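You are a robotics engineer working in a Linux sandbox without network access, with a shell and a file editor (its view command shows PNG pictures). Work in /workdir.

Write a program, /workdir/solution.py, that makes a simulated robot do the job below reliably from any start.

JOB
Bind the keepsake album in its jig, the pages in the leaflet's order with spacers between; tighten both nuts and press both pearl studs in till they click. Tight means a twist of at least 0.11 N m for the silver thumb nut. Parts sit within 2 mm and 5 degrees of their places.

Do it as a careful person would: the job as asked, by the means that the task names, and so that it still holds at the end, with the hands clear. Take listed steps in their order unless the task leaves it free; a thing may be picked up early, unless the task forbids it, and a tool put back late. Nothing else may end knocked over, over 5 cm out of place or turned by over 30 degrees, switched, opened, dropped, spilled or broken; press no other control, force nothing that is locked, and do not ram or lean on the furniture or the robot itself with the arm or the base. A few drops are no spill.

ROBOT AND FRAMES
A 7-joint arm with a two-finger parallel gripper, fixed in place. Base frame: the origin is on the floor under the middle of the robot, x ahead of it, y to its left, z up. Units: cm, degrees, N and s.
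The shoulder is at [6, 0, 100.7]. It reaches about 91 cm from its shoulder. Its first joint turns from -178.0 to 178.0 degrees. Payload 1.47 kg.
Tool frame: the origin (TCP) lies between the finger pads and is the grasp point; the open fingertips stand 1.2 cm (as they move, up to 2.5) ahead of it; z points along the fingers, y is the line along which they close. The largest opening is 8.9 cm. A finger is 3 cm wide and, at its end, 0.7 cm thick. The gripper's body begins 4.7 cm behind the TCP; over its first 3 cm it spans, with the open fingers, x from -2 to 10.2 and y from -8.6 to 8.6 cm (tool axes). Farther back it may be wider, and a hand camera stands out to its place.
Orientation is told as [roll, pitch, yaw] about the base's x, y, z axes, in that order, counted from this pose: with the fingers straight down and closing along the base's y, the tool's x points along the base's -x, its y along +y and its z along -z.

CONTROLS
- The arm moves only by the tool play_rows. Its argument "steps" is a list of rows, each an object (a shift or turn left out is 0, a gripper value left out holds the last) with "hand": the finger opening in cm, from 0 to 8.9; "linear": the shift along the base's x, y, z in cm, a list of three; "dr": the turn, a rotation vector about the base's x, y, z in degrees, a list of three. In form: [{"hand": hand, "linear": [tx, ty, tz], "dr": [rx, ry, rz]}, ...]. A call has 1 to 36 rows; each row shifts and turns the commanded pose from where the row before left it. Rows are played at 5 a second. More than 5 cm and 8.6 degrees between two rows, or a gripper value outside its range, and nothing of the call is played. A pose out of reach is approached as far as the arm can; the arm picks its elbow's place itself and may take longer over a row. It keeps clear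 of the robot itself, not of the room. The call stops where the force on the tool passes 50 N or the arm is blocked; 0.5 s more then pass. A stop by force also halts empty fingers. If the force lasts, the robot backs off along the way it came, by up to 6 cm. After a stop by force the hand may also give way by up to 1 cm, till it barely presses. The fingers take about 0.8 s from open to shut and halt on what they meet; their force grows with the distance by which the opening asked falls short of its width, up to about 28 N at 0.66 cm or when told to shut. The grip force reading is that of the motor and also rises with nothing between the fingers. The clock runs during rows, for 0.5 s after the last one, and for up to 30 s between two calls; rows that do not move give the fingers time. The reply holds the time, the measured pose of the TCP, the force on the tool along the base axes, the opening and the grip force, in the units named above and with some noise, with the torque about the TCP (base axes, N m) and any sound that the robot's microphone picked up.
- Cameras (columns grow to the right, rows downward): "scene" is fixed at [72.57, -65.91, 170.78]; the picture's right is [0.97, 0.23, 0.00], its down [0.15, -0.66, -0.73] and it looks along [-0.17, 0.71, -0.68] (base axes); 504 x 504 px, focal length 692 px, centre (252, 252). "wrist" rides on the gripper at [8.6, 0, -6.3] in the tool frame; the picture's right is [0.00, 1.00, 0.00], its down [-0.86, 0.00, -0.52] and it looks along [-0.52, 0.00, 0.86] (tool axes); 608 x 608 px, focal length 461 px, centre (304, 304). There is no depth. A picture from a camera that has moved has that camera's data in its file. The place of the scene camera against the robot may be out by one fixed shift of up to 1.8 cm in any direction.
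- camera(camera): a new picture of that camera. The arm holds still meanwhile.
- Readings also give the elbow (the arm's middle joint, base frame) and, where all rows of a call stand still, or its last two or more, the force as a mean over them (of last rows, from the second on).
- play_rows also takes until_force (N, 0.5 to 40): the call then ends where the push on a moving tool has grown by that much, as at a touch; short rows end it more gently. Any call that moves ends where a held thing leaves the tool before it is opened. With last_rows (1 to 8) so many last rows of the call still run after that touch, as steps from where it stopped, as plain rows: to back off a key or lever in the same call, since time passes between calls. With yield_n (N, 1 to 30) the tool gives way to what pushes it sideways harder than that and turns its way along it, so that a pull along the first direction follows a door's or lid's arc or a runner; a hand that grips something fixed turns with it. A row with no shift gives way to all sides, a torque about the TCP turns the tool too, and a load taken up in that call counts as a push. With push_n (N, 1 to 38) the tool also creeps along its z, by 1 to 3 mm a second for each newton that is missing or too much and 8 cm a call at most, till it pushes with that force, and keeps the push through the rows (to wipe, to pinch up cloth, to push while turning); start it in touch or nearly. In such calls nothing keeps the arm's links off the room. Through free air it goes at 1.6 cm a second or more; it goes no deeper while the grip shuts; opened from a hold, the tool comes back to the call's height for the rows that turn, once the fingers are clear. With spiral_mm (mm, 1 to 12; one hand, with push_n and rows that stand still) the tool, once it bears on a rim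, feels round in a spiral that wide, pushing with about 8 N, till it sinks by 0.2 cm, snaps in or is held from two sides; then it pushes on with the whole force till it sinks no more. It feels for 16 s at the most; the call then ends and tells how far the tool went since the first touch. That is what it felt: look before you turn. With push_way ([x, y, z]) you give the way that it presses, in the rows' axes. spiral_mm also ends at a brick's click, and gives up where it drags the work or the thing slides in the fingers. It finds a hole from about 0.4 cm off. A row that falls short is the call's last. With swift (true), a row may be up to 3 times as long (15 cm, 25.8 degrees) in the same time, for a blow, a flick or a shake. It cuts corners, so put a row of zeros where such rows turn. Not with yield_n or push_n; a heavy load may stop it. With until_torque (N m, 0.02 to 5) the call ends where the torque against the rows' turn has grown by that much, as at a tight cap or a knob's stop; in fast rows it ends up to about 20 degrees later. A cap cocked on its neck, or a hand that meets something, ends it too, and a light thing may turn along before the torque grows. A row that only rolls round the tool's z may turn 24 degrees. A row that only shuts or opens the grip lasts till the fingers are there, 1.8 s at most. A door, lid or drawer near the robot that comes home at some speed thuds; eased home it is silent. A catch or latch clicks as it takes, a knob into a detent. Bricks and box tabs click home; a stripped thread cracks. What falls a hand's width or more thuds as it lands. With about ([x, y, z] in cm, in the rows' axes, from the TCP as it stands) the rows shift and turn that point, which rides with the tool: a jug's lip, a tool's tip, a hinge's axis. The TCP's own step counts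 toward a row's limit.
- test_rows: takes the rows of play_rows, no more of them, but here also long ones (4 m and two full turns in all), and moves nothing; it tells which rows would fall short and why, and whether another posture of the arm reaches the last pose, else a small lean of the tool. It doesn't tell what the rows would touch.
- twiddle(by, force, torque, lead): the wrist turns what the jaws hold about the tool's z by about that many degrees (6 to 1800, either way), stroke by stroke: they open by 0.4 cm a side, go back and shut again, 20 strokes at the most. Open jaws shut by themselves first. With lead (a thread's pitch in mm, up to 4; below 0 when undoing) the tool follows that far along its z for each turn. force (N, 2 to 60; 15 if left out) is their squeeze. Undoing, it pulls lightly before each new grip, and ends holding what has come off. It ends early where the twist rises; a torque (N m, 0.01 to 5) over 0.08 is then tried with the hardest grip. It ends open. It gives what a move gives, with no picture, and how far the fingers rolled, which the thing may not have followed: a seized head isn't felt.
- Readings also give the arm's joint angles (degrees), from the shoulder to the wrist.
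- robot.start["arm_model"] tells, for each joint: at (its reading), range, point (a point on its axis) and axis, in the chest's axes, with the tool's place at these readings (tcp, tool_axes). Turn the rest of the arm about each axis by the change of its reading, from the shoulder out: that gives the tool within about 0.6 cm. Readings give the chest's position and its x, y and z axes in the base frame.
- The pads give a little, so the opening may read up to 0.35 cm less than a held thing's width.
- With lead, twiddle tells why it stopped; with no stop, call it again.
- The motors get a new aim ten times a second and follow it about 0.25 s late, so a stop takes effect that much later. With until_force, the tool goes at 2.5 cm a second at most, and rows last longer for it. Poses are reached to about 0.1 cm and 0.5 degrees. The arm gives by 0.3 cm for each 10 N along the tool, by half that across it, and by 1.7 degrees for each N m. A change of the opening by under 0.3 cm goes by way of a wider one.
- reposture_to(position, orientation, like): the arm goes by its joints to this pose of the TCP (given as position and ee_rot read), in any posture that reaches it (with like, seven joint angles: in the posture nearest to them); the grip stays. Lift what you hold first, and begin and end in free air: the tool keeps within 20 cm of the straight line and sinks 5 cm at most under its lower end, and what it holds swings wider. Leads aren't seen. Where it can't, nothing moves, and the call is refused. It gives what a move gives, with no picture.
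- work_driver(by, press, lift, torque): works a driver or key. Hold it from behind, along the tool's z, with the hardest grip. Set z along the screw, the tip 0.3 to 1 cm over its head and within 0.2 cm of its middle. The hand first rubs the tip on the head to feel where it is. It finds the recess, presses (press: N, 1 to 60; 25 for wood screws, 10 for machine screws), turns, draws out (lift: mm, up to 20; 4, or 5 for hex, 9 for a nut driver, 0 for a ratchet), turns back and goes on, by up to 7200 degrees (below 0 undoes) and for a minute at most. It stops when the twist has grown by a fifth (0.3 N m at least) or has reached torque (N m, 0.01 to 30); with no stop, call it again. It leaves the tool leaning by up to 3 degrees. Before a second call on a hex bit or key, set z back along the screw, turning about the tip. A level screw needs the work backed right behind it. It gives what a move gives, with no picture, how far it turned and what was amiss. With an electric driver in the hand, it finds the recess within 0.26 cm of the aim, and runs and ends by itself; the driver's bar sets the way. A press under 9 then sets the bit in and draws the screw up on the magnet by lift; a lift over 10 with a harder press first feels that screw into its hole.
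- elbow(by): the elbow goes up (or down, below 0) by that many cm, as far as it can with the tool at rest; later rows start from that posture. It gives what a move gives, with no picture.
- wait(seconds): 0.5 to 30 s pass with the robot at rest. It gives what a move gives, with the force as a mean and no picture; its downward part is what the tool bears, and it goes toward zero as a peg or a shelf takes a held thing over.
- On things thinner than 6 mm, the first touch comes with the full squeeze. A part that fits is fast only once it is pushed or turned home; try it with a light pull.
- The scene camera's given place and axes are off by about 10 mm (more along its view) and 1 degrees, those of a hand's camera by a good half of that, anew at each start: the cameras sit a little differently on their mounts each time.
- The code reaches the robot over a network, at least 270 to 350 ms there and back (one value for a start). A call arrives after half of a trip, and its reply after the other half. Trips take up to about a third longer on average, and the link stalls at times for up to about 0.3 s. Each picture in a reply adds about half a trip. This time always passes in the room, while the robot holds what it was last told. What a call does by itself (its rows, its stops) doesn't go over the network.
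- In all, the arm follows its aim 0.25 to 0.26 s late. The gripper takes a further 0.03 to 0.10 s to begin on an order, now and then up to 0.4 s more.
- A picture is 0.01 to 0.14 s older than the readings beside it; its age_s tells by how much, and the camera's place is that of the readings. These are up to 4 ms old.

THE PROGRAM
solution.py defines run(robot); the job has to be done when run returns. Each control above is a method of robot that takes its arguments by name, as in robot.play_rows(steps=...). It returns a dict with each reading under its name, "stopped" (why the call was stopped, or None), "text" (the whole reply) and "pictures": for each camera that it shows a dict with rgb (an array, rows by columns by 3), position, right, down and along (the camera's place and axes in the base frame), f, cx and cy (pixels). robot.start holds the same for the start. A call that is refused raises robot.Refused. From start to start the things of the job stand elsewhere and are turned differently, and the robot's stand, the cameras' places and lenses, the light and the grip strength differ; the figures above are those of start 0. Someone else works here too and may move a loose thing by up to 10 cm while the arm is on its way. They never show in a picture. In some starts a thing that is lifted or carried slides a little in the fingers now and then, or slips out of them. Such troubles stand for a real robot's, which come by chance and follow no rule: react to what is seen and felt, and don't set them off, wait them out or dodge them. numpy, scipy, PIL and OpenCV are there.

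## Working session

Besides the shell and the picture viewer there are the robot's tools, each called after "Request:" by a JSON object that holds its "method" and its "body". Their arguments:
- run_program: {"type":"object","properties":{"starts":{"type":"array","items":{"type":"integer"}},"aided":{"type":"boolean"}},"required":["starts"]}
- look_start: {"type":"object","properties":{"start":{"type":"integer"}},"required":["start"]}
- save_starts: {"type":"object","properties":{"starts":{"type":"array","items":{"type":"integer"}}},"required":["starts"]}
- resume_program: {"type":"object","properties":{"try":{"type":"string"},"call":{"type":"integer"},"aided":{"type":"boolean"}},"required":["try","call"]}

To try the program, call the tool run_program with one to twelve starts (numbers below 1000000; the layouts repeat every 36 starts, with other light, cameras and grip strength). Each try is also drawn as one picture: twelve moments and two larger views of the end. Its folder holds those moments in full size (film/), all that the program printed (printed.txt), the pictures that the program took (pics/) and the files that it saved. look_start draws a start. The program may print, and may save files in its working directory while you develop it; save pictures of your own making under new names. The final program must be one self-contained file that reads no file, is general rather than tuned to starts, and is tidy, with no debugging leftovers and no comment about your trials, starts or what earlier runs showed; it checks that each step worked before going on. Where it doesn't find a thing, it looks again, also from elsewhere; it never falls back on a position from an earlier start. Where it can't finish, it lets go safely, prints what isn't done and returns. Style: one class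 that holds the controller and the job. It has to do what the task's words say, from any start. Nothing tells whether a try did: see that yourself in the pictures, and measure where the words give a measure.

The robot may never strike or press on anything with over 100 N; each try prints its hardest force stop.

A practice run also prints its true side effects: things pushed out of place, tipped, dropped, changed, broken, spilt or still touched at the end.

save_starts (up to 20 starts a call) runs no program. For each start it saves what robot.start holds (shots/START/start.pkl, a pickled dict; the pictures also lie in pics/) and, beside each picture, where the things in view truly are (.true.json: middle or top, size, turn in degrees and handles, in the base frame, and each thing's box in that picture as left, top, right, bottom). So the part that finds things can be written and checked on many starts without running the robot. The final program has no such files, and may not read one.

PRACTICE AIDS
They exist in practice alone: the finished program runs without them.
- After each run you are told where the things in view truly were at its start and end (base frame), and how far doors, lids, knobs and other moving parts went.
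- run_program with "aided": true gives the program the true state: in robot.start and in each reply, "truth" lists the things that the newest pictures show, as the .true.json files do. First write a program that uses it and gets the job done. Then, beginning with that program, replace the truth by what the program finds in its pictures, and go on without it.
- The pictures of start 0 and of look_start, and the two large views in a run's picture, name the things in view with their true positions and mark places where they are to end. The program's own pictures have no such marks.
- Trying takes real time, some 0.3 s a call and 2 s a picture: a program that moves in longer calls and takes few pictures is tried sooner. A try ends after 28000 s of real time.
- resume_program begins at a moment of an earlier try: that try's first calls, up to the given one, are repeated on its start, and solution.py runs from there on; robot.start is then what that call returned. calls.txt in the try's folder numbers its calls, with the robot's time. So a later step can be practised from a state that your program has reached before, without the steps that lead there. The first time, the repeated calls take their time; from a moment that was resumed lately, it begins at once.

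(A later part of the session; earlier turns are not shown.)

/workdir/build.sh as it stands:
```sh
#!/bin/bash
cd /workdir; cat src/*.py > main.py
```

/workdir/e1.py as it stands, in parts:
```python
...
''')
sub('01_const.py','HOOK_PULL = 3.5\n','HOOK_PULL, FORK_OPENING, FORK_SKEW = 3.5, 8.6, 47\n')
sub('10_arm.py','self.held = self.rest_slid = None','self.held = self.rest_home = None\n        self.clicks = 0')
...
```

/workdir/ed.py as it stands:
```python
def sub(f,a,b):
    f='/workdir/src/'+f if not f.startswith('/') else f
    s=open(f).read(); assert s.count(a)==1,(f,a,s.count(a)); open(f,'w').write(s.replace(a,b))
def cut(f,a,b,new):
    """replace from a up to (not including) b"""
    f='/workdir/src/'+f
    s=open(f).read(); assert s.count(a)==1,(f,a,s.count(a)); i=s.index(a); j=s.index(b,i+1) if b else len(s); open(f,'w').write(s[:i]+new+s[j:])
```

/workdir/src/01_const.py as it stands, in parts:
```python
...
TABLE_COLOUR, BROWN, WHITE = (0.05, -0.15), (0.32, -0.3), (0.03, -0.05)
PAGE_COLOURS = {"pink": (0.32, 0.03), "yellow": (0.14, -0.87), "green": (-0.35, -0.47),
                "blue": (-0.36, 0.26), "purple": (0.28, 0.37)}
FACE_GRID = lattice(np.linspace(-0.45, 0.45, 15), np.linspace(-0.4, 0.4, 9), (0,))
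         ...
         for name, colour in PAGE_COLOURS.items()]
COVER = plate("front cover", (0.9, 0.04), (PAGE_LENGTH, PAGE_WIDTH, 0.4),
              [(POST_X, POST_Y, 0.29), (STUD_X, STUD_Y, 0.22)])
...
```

```bash
cd /workdir; python - <<'E'
from ed import *
sub('01_const.py','''PAGE_COLOURS = {"pink": (0.32, 0.03), "yellow": (0.14, -0.87), "green": (-0.35, -0.47),
                "blue": (-0.36, 0.26), "purple": (0.28, 0.37)}''','''PAGE_COLOURS = {"pink": (0.33, 0.06), "yellow": (0.14, -0.86), "green": (-0.34, -0.45),
                "blue": (-0.35, 0.28), "purple": (0.27, 0.41)}''')
sub('01_const.py','(0.9, 0.04)','(0.81, 0.04)')
E
for s in 213 215 212; do grep -B5 "drag: True" runs/041_start$s/log.txt | head -19 | sed 's/  */ /g' | sed -E 's/ o [0-9.]+ \[.*//' | cut -c1-150; echo; done; grep "drag: " runs/041_start{213,215,212,209,214}/steps.txt | sed 's/  */ /g' | cut -c10-150 | head -40
```

```text
294 play [ 2.61 -4.2 4.8 ] lag [-0.05 0.1 -0.01] [ 0.2 -0.2 0.1] F [0.4, -0.2, 0.7]
295 play [ 2.73 -4.12 4.37] lag [ 0.3 -0.3 0.1] stopped in row 4: the force on the tool F [0.5, 0.2, -0.7]
295 v27 ease_to: stopped at [0. 0.07 0.35] F [0.5, 0.2, -0.7] stopped in row 4: the force on the tool 
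299 play [ 2.76 -7.01 3.66] lag [0. 0. 0.] [ 0.1 -0.1 0.1] F [-1.2, 0.3, 3.1]
301 play [ 2.75 -7.2 8.42] lag [-0.07 0.19 0.23] [-0.1 0.1 -0. ] F [-0.2, -0.3, 0.9]
301 v27 drag: True [ 1.93 -4.18 1.26] yaw -0.2 tilt [23.3 0.6] lean 15 yaw -225 end [ 2.75 -7.2 8.42]
--
383 play [ 2.54 -4.75 4.54] lag [-0.02 0. 0.03] [ 0.2 -0.1 0.1] F [-0.3, -0.8, -1.1]
384 play [ 2.51 -4.73 4.12] lag [ 0.2 -0.3 0.3] stopped in row 4: the force on the tool F [0.2, -0.5, 0.1]
384 v31 ease_to: stopped at [-0.02 0.01 0.36] F [0.2, -0.5, 0.1] stopped in row 4: the force on the tool 
388 play [ 2.56 -7.7 3.23] lag [0. 0. 0.] [-0.1 -0. -0. ] F [0.5, -0.1, 0.0]
390 play [ 2.52 -7.63 8.3 ] lag [ 0.04 -0.08 -0.06] [0.1 0. 0. ] F [-0.8, -0.5, 0.4]
390 v31 drag: True [ 1.97 -5.3 1.01] yaw 0.1 tilt [16.7 0.1] lean 15 yaw -180 end [ 2.52 -7.63 8.3 ]
--
451 play [ 2.58 -4.74 4.47] lag [ 0.04 -0.03 0.11] [-0.4 -0.1 0.3] F [-1.2, 0.2, 0.1]
453 play [ 2.52 -4.79 4.1 ] lag [-0.1 -0. 0.1] stopped in row 5: the force on the tool F [-0.5, -0.1, 0.0]
453 v33 ease_to: stopped at [-0. -0.04 0.34] F [-0.5, -0.1, 0.0] stopped in row 5: the force on the tool 
457 play [ 2.56 -7.77 3.22] lag [0. 0. 0.] [0. 0. 0.] F [-0.2, 0.3, 2.6]
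459 play [ 2.58 -7.69 8.25] lag [ 0.08 -0.04 -0.01] [0. 0. 0.] F [-0.2, -0.5, 0.0]

400 play [ 0.2 -0.12 5.65] lag [-0.16 -0.15 0.18] [-0.1 0.1 -0.3] F [0.2, 0.4, 0.1]
402 play [ 0.21 -0.13 5.37] lag [ 0.1 0.4 -0.4] stopped in row 4: the force on the tool F [0.4, -0.2, 0.3]
402 v37 ease_to: stopped at [-0.04 0.02 0.41] F [0.4, -0.2, 0.3] stopped in row 4: the force on the tool 
409 play [ 0.24 -8.35 2.73] lag [0. 0. 0.] [ 0. -0.1 0.5] F [-1.3, -0.7, 1.5]
411 play [ 0.28 -8.28 7.6 ] lag [0.03 0.04 0.14] [0. 0. 0.] F [0.3, 0.3, -0.3]
411 v37 drag: True [ 0.25 -0.95 2.21] yaw -0.5 tilt [ 0.4 -0.1] lean 15 yaw -135 end [ 0.28 -8.28 7.6 ]
--
461 play [ 0.16 -4.35 4.85] lag [0.06 0.02 0.02] [ 0. -0.1 -0.2] F [-1.0, 0.2, 0.4]
463 play [ 0.19 -4.44 4.4 ] lag [ 0.2 -0.2 -0. ] stopped in row 5: the force on the tool F [-0.8, 0.2, 1.1]
463 v39 ease_to: stopped at [-0.03 -0.06 0.35] F [-0.8, 0.2, 1.1] stopped in row 5: the force on the tool 
468 play [ 0.25 -8.86 2.87] lag [0. 0. 0.] [ 0.1 -0.3 0. ] F [1.4, 1.3, 2.7]
470 play [ 0.09 -9.01 7.52] lag [-0.17 -0.22 0.31] [-0.4 0.3 -0. ] F [0.1, -0.3, -0.5]
470 v39 drag: True [ 0.26 -4.42 1.19] yaw -0.0 tilt [21.5 -0.3] lean 30 yaw -90 end [ 0.09 -9.01 7.52]
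--
518 play [ 0.14 -4.76 4.82] lag [-0.06 -0.1 0.09] [0.1 0.3 0. ] F [0.1, 0.3, 0.1]
520 play [ 0.18 -4.79 4.33] lag [-0.2 0.3 0.1] stopped in row 5: the force on the tool F [-0.3, 0.2, 0.1]
520 v41 ease_to: stopped at [-0.03 -0.02 0.37] F [-0.3, 0.2, 0.1] stopped in row 5: the force on the tool 
525 play [ 0.27 -9.28 2.87] lag [0. 0. 0.] [ 0.1 -0.3 0.1] F [1.0, 1.9, 3.1]
526 play [ 0.09 -9.6 7.72] lag [-0.16 -0.35 0.08] [ 0. -0.1 -0. ] F [0.7, -0.1, 0.1]

705 play [-0.32 5.33 5.48] lag [ 0.1 -0.08 0.01] [ 0.1 -0.1 -0. ] F [1.1, 0.7, -0.3]
707 play [-0.27 5.12 4.78] lag [ 0.03 -0.08 0.03] [ 0.1 -0.1 0.1] F [-0.1, 0.3, 0.4]
710 play [-0.29 5.21 3.71] lag [ 0.08 -0.1 -0.05] [ 0.1 -0.1 0.3] F [0.5, 0.1, 2.1]
713 play [2.6 5.25 3.64] lag [ 0.1 -0.21 0.03] [0.1 0.1 0. ] F [-0.5, 3.4, 3.6]
715 play [2.54 5.34 8.49] lag [ 0.04 -0.06 0.17] [-0.2 -0.1 0. ] F [-0.3, 0.6, 0.8]
715 v58 drag: True [-0.27 4.07 1.11] yaw -1.0 tilt [25.5 -0.8] lean 15 yaw -135 end [2.54 5.34 8.49]
--
770 play [0.68 4.94 4.73] lag [-0.05 -0.02 -0.02] [ 0.1 -0.3 -0.1] F [0.0, -0.5, -0.6]
772 play [0.6 4.96 3.8 ] lag [ 0.1 -0.3 0.1] stopped in row 7: the force on the tool F [0.3, 0.9, 0.6]
772 v60 ease_to: stopped at [-0.05 0.08 -0.16] F [0.3, 0.9, 0.6] stopped in row 7: the force on the tool 
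777 play [2.91 8.76 2.73] lag [0. 0. 0.] [-0.1 -0. -0.1] F [-1.6, -1.5, 3.6]
778 play [2.88 8.75 7.63] lag [-0.01 -0.03 0.1 ] [ 0.1 -0.1 0.1] F [-0.3, 0.4, -0.2]
778 v60 drag: True [1.34 4.17 1.06] yaw 0.1 tilt [24.6 0.1] lean 15 yaw -75 end [2.88 8.75 7.63]
--
829 play [0.6 4.7 4.88] lag [-0.02 -0.13 -0.11] [-0.2 -0.1 0.2] F [0.6, 0.3, 0.1]
832 play [0.7 4.69 3.89] lag [0.2 0.1 0.3] stopped in row 7: the force on the tool F [0.0, 0.7, 0.5]
832 v62 ease_to: stopped at [ 0.12 0.02 -0.08] F [0.0, 0.7, 0.5] stopped in row 7: the force on the tool 
839 play [7.45 8.65 2.73] lag [0. 0. 0.] [-0.5 0.1 -0. ] F [-1.2, 0.4, 3.5]
841 play [7.52 8.62 7.57] lag [-0.11 -0.01 0.14] [0. 0. 0.] F [-0.8, 0.4, -0.4]

start213/steps.txt:301 v27 drag: True [ 1.93 -4.18 1.26] yaw -0.2 tilt [23.3 0.6] lean 15 yaw -225 end [ 2.75 -7.2 8.42]
start213/steps.txt:390 v31 drag: True [ 1.97 -5.3 1.01] yaw 0.1 tilt [16.7 0.1] lean 15 yaw -180 end [ 2.52 -7.63 8.3 ]
start213/steps.txt:459 v33 drag: True [ 1.96 -5.31 1. ] yaw 0.0 tilt [16.6 0.1] lean 15 yaw -180 end [ 2.58 -7.69 8.25]
start213/steps.txt:525 v35 drag: True [ 1.98 -5.4 0.98] yaw 0.0 tilt [16.4 -0. ] lean 15 yaw -180 end [ 2.61 -7.7 8.27]
start213/steps.txt:601 v37 drag: True [ 1.99 -5.48 0.99] yaw 0.1 tilt [16.1 0.1] lean 15 yaw -180 end [ 2.5 -7.91 8.23]
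start213/steps.txt:683 v39 drag: True [ 1.99 -5.53 1. ] yaw 0.0 tilt [15.9 -0. ] lean 15 yaw -180 end [ 2.65 -7.86 8.28]
start213/steps.txt:758 v41 drag: True [ 1.96 -5.49 0.97] yaw 0.0 tilt [15.9 0. ] lean 15 yaw -180 end [ 2.46 -7.91 8.21]
start213/steps.txt:835 v43 drag: True [ 1.98 -5.5 0.98] yaw 0.0 tilt [15.9 0. ] lean 15 yaw -180 end [ 2.61 -7.75 8.11]
start213/steps.txt:922 v45 drag: True [ 2.04 -5.5 0.96] yaw 0.1 tilt [15.9 0.1] lean 15 yaw -180 end [ 2.63 -7.99 8.05]
start213/steps.txt:991 v47 drag: True [ 2.03 -5.53 0.97] yaw 0.1 tilt [15.8 0.1] lean 15 yaw -180 end [ 2.51 -7.81 8.27]
start215/steps.txt:411 v37 drag: True [ 0.25 -0.95 2.21] yaw -0.5 tilt [ 0.4 -0.1] lean 15 yaw -135 end [ 0.28 -8.28 7.6 ]
start215/steps.txt:470 v39 drag: True [ 0.26 -4.42 1.19] yaw -0.0 tilt [21.5 -0.3] lean 30 yaw -90 end [ 0.09 -9.01 7.52]
start215/steps.txt:526 v41 drag: True [ 0.25 -4.8 1.09] yaw -0.1 tilt [20. -0.4] lean 30 yaw -90 end [ 0.09 -9.6 7.72]
start215/steps.txt:594 v43 drag: True [ 0.24 -5.16 0.96] yaw -0.0 tilt [17.2 -0.1] lean 30 yaw -90 end [ 0.22 -8.25 8.23]
start215/steps.txt:659 v45 drag: True [ 0.25 -5.29 0.93] yaw -0.0 tilt [16.9 -0.2] lean 30 yaw -90 end [ 0.35 -8.29 8.27]
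start215/steps.txt:732 v47 drag: True [ 0.19 -5.58 0.91] yaw 0.0 tilt [16.2 -0.2] lean 15 yaw -180 end [ 0.88 -8.13 8.11]
start215/steps.txt:799 v49 drag: True [ 0.22 -5.55 0.92] yaw -0.0 tilt [16.4 -0.2] lean 15 yaw -180 end [ 0.73 -8.28 8.09]
start215/steps.txt:880 v51 drag: True [ 0.24 -5.5 0.92] yaw 0.0 tilt [16.3 -0.3] lean 15 yaw -180 end [ 0.66 -7.97 8.27]
start215/steps.txt:962 v53 drag: True [ 0.25 -5.69 0.92] yaw -0.1 tilt [16.2 -0.2] lean 15 yaw -210 end [-0.42 -8.23 8.13]
start215/steps.txt:1046 v55 drag: True [ 0.17 -5.94 0.54] yaw 0.1 tilt [ 8. -0.1] lean 15 yaw -210 end [-0.45 -8.29 8. ]
start212/steps.txt:715 v58 drag: True [-0.27 4.07 1.11] yaw -1.0 tilt [25.5 -0.8] lean 15 yaw -135 end [2.54 5.34 8.49]
start212/steps.txt:778 v60 drag: True [1.34 4.17 1.06] yaw 0.1 tilt [24.6 0.1] lean 15 yaw -75 end [2.88 8.75 7.63]
start212/steps.txt:841 v62 drag: True [1.35 4.15 1.07] yaw -0.1 tilt [26.1 -0.1] lean 15 yaw -60 end [7.52 8.62 7.57]
start212/steps.txt:902 v64 drag: True [1.49 4.15 1.07] yaw -0.0 tilt [26.2 0.3] lean 15 yaw -60 end [7.49 8.74 7.74]
start212/steps.txt:971 v66 drag: True [1.62 4.15 1.1 ] yaw 0.1 tilt [26.6 -0.1] lean 15 yaw -60 end [7.75 8.7 7.56]
```

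```bash
cd /workdir && ./build.sh && wc -l main.py src/*.py && ls runs | tail -5
```

```text
  1714 main.py
   110 src/00_head.py
    91 src/01_const.py
   120 src/10_arm.py
    98 src/15_room.py
    72 src/20_cam.py
   101 src/30_cal.py
   161 src/35_plates.py
   134 src/38_rounds.py
   135 src/40_stock.py
   382 src/45_pick.py
   260 src/60_job.py
    50 src/70_run.py
  3428 total
041_start211
041_start212
041_start213
041_start214
041_start215
```

```bash
cd /workdir && cat src/00_head.py src/01_const.py src/10_arm.py src/15_room.py
```

```text
"""Binds the keepsake album: spacers and pages onto the posts, the cover, two nuts, two studs.

Lengths are in cm and angles in degrees. Poses are 4 x 4 matrices in the base frame. The frame of
a flat part lies in the middle of its upper face, with x along it and y toward its post holes.
The frame of a nut or a stud lies in the middle of its cylinder, with z up through its top.
"""
import re
from contextlib import suppress
from itertools import chain, islice, product
from types import SimpleNamespace as Record

import cv2
import numpy as np
from scipy.ndimage import gaussian_filter1d
from scipy.optimize import least_squares, linear_sum_assignment
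from scipy.spatial.transform import Rotation

X, Y, Z = np.eye(3)
CUBE = np.array(list(product((-1.0, 1.0), repeat=3)))


def pose(axes=np.eye(3), place=(0, 0, 0)):
    matrix = np.eye(4)
    matrix[:3, :3], matrix[:3, 3] = axes, place
    return matrix


def shift(x=0, y=0, z=0):
    return pose(place=(x, y, z))


def turn(vector):
    """The rotation matrix of a rotation vector."""
    return cv2.Rodrigues(np.radians(np.asarray(vector, float)))[0]


def turn_between(axes, goal):
    return Rotation.from_matrix(goal[:3, :3] @ axes[:3, :3].T).as_rotvec(degrees=True)


def nudge(frame, step):
    """The frame after a turn (step[:3]) and a shift (step[3:]) in its own axes."""
    return frame @ pose(turn(step[:3]), step[3:6])


def carry(frame, points):
    return np.asarray(points, float) @ frame[:3, :3].T + frame[:3, 3]


def local(frame, points):
    return (np.asarray(points, float) - frame[:3, 3]) @ frame[:3, :3]


def moved(frame, vector):
    return pose(frame[:3, :3], frame[:3, 3] + vector)


def length(vector):
    return np.linalg.norm(vector, axis=-1)


def unit(vector):
    return vector / np.maximum(length(vector), 1e-9)[..., None]


def bearing(vector):
    return np.degrees(np.arctan2(vector[..., 1], vector[..., 0]))


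def angle(one, other):
    return np.degrees(np.arccos(np.clip(np.sum(unit(one) * unit(other), -1), -1, 1)))


def swing(start, goal):
    """The shortest rotation vector that takes one direction to another."""
    return unit(np.cross(start, goal)) * angle(start, goal)


def crossing(eyes, points):
    """The place nearest to the lines from the eyes through the points."""
    rays = unit(np.subtract(points, eyes))
    across = np.eye(3) - rays[:, :, None] * rays[:, None]
    return np.linalg.lstsq(across.sum(0), np.einsum("nij,nj->i", across, eyes), rcond=None)[0]


def lattice(*axes):
    return np.array(list(product(*axes)), float)


def box(frame, *spans):
    """A box, as a pose whose axes are its half edges. A single number spans both ways."""
    spans = np.array([span if np.ndim(span) else (-span, span) for span in spans], float)
    return frame @ pose(np.diag(np.ptp(spans, axis=1) / 2), spans.mean(1))


def corners(solid):
    return carry(solid, CUBE)


def gap(ones, others):
    """The least gap between two lists of boxes, by their separating axes; below 0 they overlap."""
    one, other = (np.swapaxes(np.array(boxes)[:, :3], 1, 2) for boxes in (ones, others))
    one, other = np.broadcast_arrays(one[:, None], other[None])
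    edges = np.concatenate([one[..., :3, :], other[..., :3, :]], -2)
    crossed = np.cross(one[..., :3, None, :], other[..., None, :3, :]).reshape(*one.shape[:2], 9, 3)
    axes = unit(np.concatenate([edges, crossed + (0, 0, 1e-7)], -2))
    apart = abs(axes @ (one - other)[..., 3, :, None])[..., 0]
    return (apart - abs(axes @ np.swapaxes(edges, -1, -2)).sum(-1)).max(-1).min()


# The robot.
DOWN = np.diag([-1.0, 1.0, -1.0])
SHOULDER = np.array([6.0, 0.0, 100.7])
UPPER_ARM, FOREARM, WRIST_OFFSET, HAND_LENGTH = 29.77, 35.12, 7.6, 24.7
FOREARM_SKEW, FOLDED_SPAN = 12.75, 17.0
CAMERA_MOUNT = pose(np.array([[0, 1, 0], [-0.856, 0, -0.517], [-0.517, 0, 0.856]]).T,
                    (8.64, 0, -6.35))
WIDE_OPEN, FINGER_HALF_WIDTH = 8.9, 1.48
USUAL_TABLE_HEIGHT = 75.0
HOME = {"position": [40, 22, 106], "orientation": [0, 0, -45], "like": [33, -5, 0, 105, 0, 75, -100]}
STRAIGHT = {"position": [58, 34, 122], "orientation": [70, 0, -57], "like": [33, 0, 0, 110, 0, 0, -90]}

# The kit. Colours are log R/G and log B/G.
PAGE_LENGTH, PAGE_WIDTH, ORNAMENT = 11.0, 5.2, 0.4
POST_X, POST_Y, POST_TOP, BACK_COVER_TOP = 3.6, 1.9, 5.7, 1.0
SPINE_TOP, FORE_EDGE_TOP = 4.79, 5.07
POST_PROUD, NUT_LEAD, NUT_TORQUE, TIGHT_ENOUGH = 0.83, 0.8, 0.17, 0.135
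STUD_X, STUD_Y = 3.9, -0.9
BUTTON_X, BUTTON_Y, BUTTON_RADIUS, BUTTON_EYE = 3.5, -0.7, 1.05, 0.26
TABLE_COLOUR, BROWN, WHITE = (0.05, -0.15), (0.32, -0.3), (0.03, -0.05)
PAGE_COLOURS = {"pink": (0.33, 0.06), "yellow": (0.14, -0.86), "green": (-0.34, -0.45),
                "blue": (-0.35, 0.28), "purple": (0.27, 0.41)}
FACE_GRID = lattice(np.linspace(-0.45, 0.45, 15), np.linspace(-0.4, 0.4, 9), (0,))


def plate(name, colour, size, holes=(), relief=0.0, rails=()):
    """A flat kind of thing; its holes come in mirrored pairs, each as x, y and radius.

    Its outline has points on the upper edges, the way out of the plate at each, and the number of
    the side that each lies on; the holes are side 4.
    """
    half, rows = np.array(size) / 2, []
    holes = [(side * x, y, radius) for x, y, radius in holes for side in (-1, 1)]
    for side, (along, out) in enumerate(((X, Y), (X, -Y), (Y, X), (Y, -X))):
        rows += [(*(share * along * (half - 0.35) + out * half), *out, side)
                 for share in np.linspace(-1, 1, 24 if side < 2 else 12)]
    for (x, y, radius), yaw in product(holes, range(0, 360, 30)):
        rows.append((*((x, y, 0) + radius * turn(Z * yaw)[0]), *-turn(Z * yaw)[0], 4))
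    rows = np.array(rows)
    return Record(name=name, flat=True, colour=np.array(colour), size=2 * half, width=size[1],
                  spans=(half[0], half[1], (-size[2], relief)), rails=rails, holes=holes,
                  outline=rows[:, :3], outward=rows[:, 3:6], sides=rows[:, 6].astype(int))


def turned(name, profile, rims, brass=(0, 0)):
    """A round kind of thing, by its profile and its sharp rims, each as radius and height.

    Its skin has points on the surface with their normals; it is brass between two heights.
    """
    profile, rows = np.array(profile, float), []
    for low, high in zip(profile, profile[1:]):
        count = int(length(high - low) / 0.1) + 1
        rows += [(*(low + (high - low) * (k + 0.5) / count), *unit(high - low)[::-1] * (1, -1)) for k in range(count)]
    rows, radius = np.array(rows), profile[:, 0].max()
    spokes = np.array([turn(Z * yaw)[0] for yaw in range(0, 360, 8)])
    return Record(name=name, flat=False, width=2 * radius, profile=profile, meridian=rows, brass=brass,
                  spans=(radius, radius, (profile[0, 1], profile[-1, 1])),
                  rims=np.concatenate([r * spokes + z * Z for r, z in rims]),
                  skin=np.concatenate([r * spokes[::4] + z * Z for r, z, _, _ in rows[::2]]))


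PAGES = [plate(name + " page", colour, (PAGE_LENGTH, PAGE_WIDTH, 0.2), [(POST_X, POST_Y, 0.29)], ORNAMENT)
         for name, colour in PAGE_COLOURS.items()]
COVER = plate("front cover", (0.81, 0.04), (PAGE_LENGTH, PAGE_WIDTH, 0.4),
              [(POST_X, POST_Y, 0.29), (STUD_X, STUD_Y, 0.22)])
SPACER = plate("spacer", WHITE, (PAGE_LENGTH, 1.4, 0.4), [(POST_X, 0, 0.29)])
NUT = turned("thumb nut", [(0, -0.65), (0.53, -0.65), (0.53, -0.45), (0.87, -0.45), (0.87, 0.45), (0, 0.45)],
             [(0.87, 0.45), (0.87, -0.45), (0.25, 0.45), (0.53, -0.65), (0.25, -0.65)])
POST = turned("post", [(0, -0.7), (0.24, -0.7), (0.24, -0.07), (0.18, 0), (0, 0)], [(0.18, 0)])
STUD = turned("pearl stud", [(0, -0.75), (0.18, -0.75), (0.18, -0.35), (0.75, -0.35), (0.75, 0.35), (0.67, 0.35),
                             (0.6, 0.52), (0.45, 0.65), (0.25, 0.72), (0, 0.75)],
              [(0.72, 0.35), (0.72, -0.35), (0.17, -0.72)], brass=(-1, 0.36))
PAGE_REST = plate("page rest", BROWN, (25.0, 23.6, 0.8), rails=(-11.2, -2.35, 2.35, 11.2))
SPACER_REST = plate("spacer rest", BROWN, (17.8, 23.6, 0.8), rails=(0.8, 5.2))
RAIL = plate("rail", BROWN, (8.0, 2.8, 0.8))
LEAFLET = plate("leaflet", WHITE, (42.0, 29.7, 0.0))
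LEAFLET_SLOPE, LEAFLET_FOOT = 59.5, 1.0

# Where to look for parts, as x and y from the jig and the camera's distance.
SURVEY = ((-22, -4, 38), (-26, 14, 34), (0, -3, 34), (28, -3, 40), (42, 6, 40))
HOOK_PULL, FORK_OPENING, FORK_SKEW = 3.5, 8.6, 47
BESIDE = (0, 0.36)
PROBES = (((0, 0), (0, 0), (0.12, 0), (-0.12, 0)), ((0, 0), (0, 0.12), (0, -0.12), (0.22, 0), (-0.22, 0)),
          ((0.12, 0.12), (-0.12, -0.12), (0.12, -0.12), (-0.12, 0.12)))
MAP_HALF, MAP_SCALE = (60, 40), 2


class Unfinished(Exception):
    """A step of the job cannot be done."""




class AlbumBinder:
    """The controller of the arm and its hand camera, and the job that they do."""

    def __init__(self, robot):
        self.robot = robot
        self.reading = self.tool = self.aim = None
        self.mount = CAMERA_MOUNT
        self.tint = np.zeros(3, np.float32)
        self.jig = self.album = None
        self.table = USUAL_TABLE_HEIGHT
        self.fixtures = {}
        self.tabletop = 0
        self.parts, self.missed, self.failed_pinches = [], [], []
        self.held = self.rest_home = None
        self.clicks = 0
        self.note(robot.start)

    # ---------------------------------------------------------------- the arm

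    def note(self, reply, aim=None):
        """Keeps a reply's readings, and the commanded pose as long as the arm follows it."""
        self.reading = reply
        self.listen(reply)
        axes = Rotation.from_euler("xyz", reply["ee_rot"], degrees=True).as_matrix()
        self.tool = pose(axes @ DOWN, reply["position"])
        follows = (aim is not None and not reply["stopped"]
                   and length(aim[:3, 3] - self.tool[:3, 3]) < 0.5
                   and length(turn_between(aim, self.tool)) < 1.2)
        self.aim = aim if follows else self.tool
        return reply

    def listen(self, reply):
        """Counts the clicks that the microphone picks up."""
        self.clicks += any(word in str(reply.get("heard")) for word in ("snap", "click"))
        return reply

    def play(self, path, hand=None, step=4.0, rest=1, **options):
        """Goes through the poses in straight lines and returns why it stopped, if it did.

        The fingers narrow to the opening before the way, or widen to it after the way.
        """
        rows, last = [], self.aim
        for goal in path:
            way, rotation = goal[:3, 3] - last[:3, 3], turn_between(last, goal)
            count = int(max(1, np.ceil(length(way) / step), np.ceil(length(rotation) / 8.4)))
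            rows += [({"linear": list(way / count), "dr": list(rotation / count)},
                      pose(turn(rotation * k / count) @ last[:3, :3], last[:3, 3] + way * k / count))
                     for k in range(1, count + 1)]
            last = goal
        if hand is not None:
            change = {"hand": float(hand)}
            rows = [(change, self.aim), *rows] if hand < self.reading["opening"] else [*rows, (change, last)]
        rows += [({}, last)] * rest
        for first in range(0, len(rows), 36):
            steps, aims = zip(*rows[first:first + 36])
            if self.note(self.robot.play_rows(steps=list(steps), **options), aims[-1])["stopped"]:
                break
        return self.reading["stopped"]

    def set_hand(self, opening):
        self.play([], hand=opening, rest=2)

    def go_home(self):
        """Takes up a sound posture high over the table, if need be by way of the arm held out straight."""
        for way in ([HOME], [STRAIGHT, HOME], [{**STRAIGHT, "like": self.reading["joint angles"]}, STRAIGHT, HOME]):
            with suppress(self.robot.Refused):
                for posture in way:
                    self.note(self.robot.reposture_to(**posture))
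                return

    def twisted(self):
        """Whether the shoulder or the wrist has flipped over, which leaves little room to their stops."""
        joints = self.reading["joint angles"]
        return abs(joints[2]) > 110 or joints[5] < -20

    def mind_elbow(self):
        """Raises the elbow where it has sagged aside, since that winds the shoulder toward its stop."""
        if abs(self.reading["joint angles"][2]) > 30:
            self.note(self.robot.elbow(by=20))
            self.play([])

    def corrected(self, goal):
        """The pose to command so that the arm's present lag puts the tool at the goal."""
        return pose(turn(turn_between(self.tool, self.aim)) @ goal[:3, :3],
                    goal[:3, 3] + self.aim[:3, 3] - self.tool[:3, 3])

    @staticmethod
    def posture(tool):
        """The arm at this pose: its spare reach, its wrist and forearm, and whether the wrist is at ease.

        The elbow stays up, unless the arm is nearly stretched: then it goes where it reaches farthest.
        """
        along = tool[:3, 2]
        heel = tool[:3, 3] - HAND_LENGTH * along
        forearm = unit(heel - SHOULDER)
        for _ in range(4):
            back = -unit(forearm - (forearm @ along) * along)
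            wrist = heel + WRIST_OFFSET * back
            span = length(wrist - SHOULDER)
            cosine = (span ** 2 + FOREARM ** 2 - UPPER_ARM ** 2) / (2 * span * FOREARM)
            dip = np.degrees(np.arccos(min(cosine, 1))) + FOREARM_SKEW
            line = unit(wrist - SHOULDER)
            forearm = turn(unit(np.cross(Z, line)) * dip) @ line
            spare = UPPER_ARM + FOREARM - span
            if spare < 6:
                break
        twist, bend = angle(np.cross(along, forearm), np.cross(forearm, Z)), angle(forearm, along)
        easy = (twist < 100 and 14 < bend < 150 or spare < 6 and bend < 25) and abs(bearing(-back @ tool[:3, :3])) < 160
        return Record(spare=min(spare, span - FOLDED_SPAN), wrist=wrist, forearm=forearm, easy=easy)

    def reaches(self, tool, spare=0.6):
        arm = self.posture(tool)
        return arm.spare > spare and arm.easy

    @staticmethod
    def tool_axes(yaw, lean=0, roll=0):
        """Fingers down, turned by yaw; a lean swings the fingertips toward the camera's side."""
        return turn(Z * yaw) @ DOWN @ turn(Y * lean) @ turn(X * roll)

    # ---------------------------------------------------------------- keeping clear of things

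    @staticmethod
    def fingertip(opening):
        """How far the fingertips stand ahead of the TCP."""
        return np.sqrt(5.5 ** 2 - (opening / 2 - 0.85) ** 2) - 2.98

    def finger_boxes(self, tool, opening, spare=0.0):
        tip, inner = self.fingertip(opening) + spare, opening / 2 - spare
        return [box(tool, FINGER_HALF_WIDTH + spare, (side * inner, side * (inner + thick + 2 * spare)), span)
                for thick, span in ((0.7, (tip - 1.7, tip)), (1.5, (tip - 4, tip - 1.7)), (3, (-4.7, tip - 4)))
                for side in (-1, 1)]

    def hand_boxes(self, tool, opening):
        """The fingers, knuckles, body, its side box, the camera, the wrist and the forearm."""
        arm = self.posture(tool)
        forearm = pose(turn(swing(Z, arm.forearm)), arm.wrist)
        return self.finger_boxes(tool, opening) + [
            box(tool, 2, max(5.3, opening / 2 + 4.2), (-9, -4.7)), box(tool, 3.8, 5.3, (-15, -7.7)),
            box(tool, (-6, -3.5), 2, (-14, -9)), box(tool, (2, 11.5), 2, (-11, -4.7)),
            box(tool, 4.5, (-5.7, 4.5), (-30, -15)), box(forearm, 4.5, 4.5, (-25, 4.5))]

    def obstacles(self, skip=None):
        solids = [solid for group in self.fixtures.values() for solid in group]
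        return solids + [box(part.frame, *part.kind.spans) for part in self.parts
                         if part is not skip and part is not self.held]

    def clearance(self, tool, opening, obstacles):
        """The least gap between the obstacles and the hand with what it holds."""
        load = [box(tool @ self.held.grip, *self.held.kind.spans)] if self.held else []
        return gap(self.hand_boxes(tool, opening) + load, obstacles)

    @staticmethod
    def sweep(start, goal):
        """Close poses from one to another; the camera swings round by the side away from the robot."""
        def numbers(tool):
            tilt, azimuth = swing(-Z, tool[:3, 2]), bearing(tool[:3, 3] - SHOULDER)
            return np.r_[tool[:3, 3], tilt, azimuth - (azimuth - bearing(turn(-tilt) @ -tool[:3, 0])) % 360]

        first, last = numbers(start), numbers(goal)
        change = last - first
        count = int(max(length(change[:3]) / 3, (length(change[3:6]) + abs(change[6])) / 8)) + 1
        return [pose(turn(step[3:6]) @ turn(Z * step[6]) @ DOWN, step[:3])
                for step in np.linspace(first, last, count + 1)[1:]]

    def route(self, goal, opening=None):
        """A clear way to the pose: straight, or else raised and drawn in toward the robot.

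        Only by an end that is itself close to something may the way come as close.
        """
        def withdrawn(tool, height, inward):
            toward = unit((SHOULDER - tool[:3, 3]) * (1, 1, 0))
            return moved(tool, inward * toward + max(0, self.table + height - tool[2, 3]) * Z)

        obstacles = self.obstacles()
        opening = min(WIDE_OPEN if opening is None else opening, self.reading["opening"])
        at_start, at_goal = (self.clearance(end, opening, obstacles) - 0.1 for end in (self.aim, goal))
        ways = [[withdrawn(self.aim, height, first), withdrawn(goal, height, last)]
                for height, first, last in product((0, 8, 12, 17, 25), (0, 3, 9, 18), (0, 3, 9, 18))]
        paths = []
        for way in ways:
            stops = [self.aim, *way, goal]
            paths.append([tool for leg in zip(stops, stops[1:]) for tool in self.sweep(*leg)])
        for path in sorted(paths, key=len):
            steps = np.arange(len(path))
            margins = np.minimum(1.5, np.minimum(at_start + 0.1 * steps, at_goal + 0.1 * steps[::-1]))
            if all(self.clearance(path[k], opening, obstacles) > margins[k] and self.posture(path[k]).spare > 0.1
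                   for k in np.argsort(abs(steps - steps.mean()))):
                return path
        return None

    def follow(self, path, opening=None):
        """Goes along the poses, and tells whether it got to the last one."""
        if path is None or self.play(path, hand=opening, rest=2):
            return False
        self.mind_elbow()
        return length(path[-1][:3, 3] - self.tool[:3, 3]) < 1 and length(turn_between(path[-1], self.tool)) < 3

    def travel(self, goal, opening=None):
        """Goes to the pose by a clear way, by way of home if the arm is twisted or is held up."""
        load, path = self.held, self.route(goal, opening)
        if path is None:
            return False
        if not (self.twisted() and len(path) > 2) and self.follow(path, opening):
            return True
        if load and not self.holding():
            return False
        self.withdraw()
        return (not load or self.holding()) and self.follow(self.route(goal, opening), opening)

    def withdraw(self):
        """Rises, draws in toward the robot and goes home."""
        inward = (SHOULDER - self.tool[:3, 3]) * (1, 1, 0)
        raised = moved(self.tool, unit(inward) * np.clip(length(inward) - 45, 0, 30)
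                       + max(0, self.table + 22 - self.tool[2, 3]) * Z)
        self.follow(self.route(raised) or [moved(self.tool, 4 * Z), raised])
        self.go_home()
```

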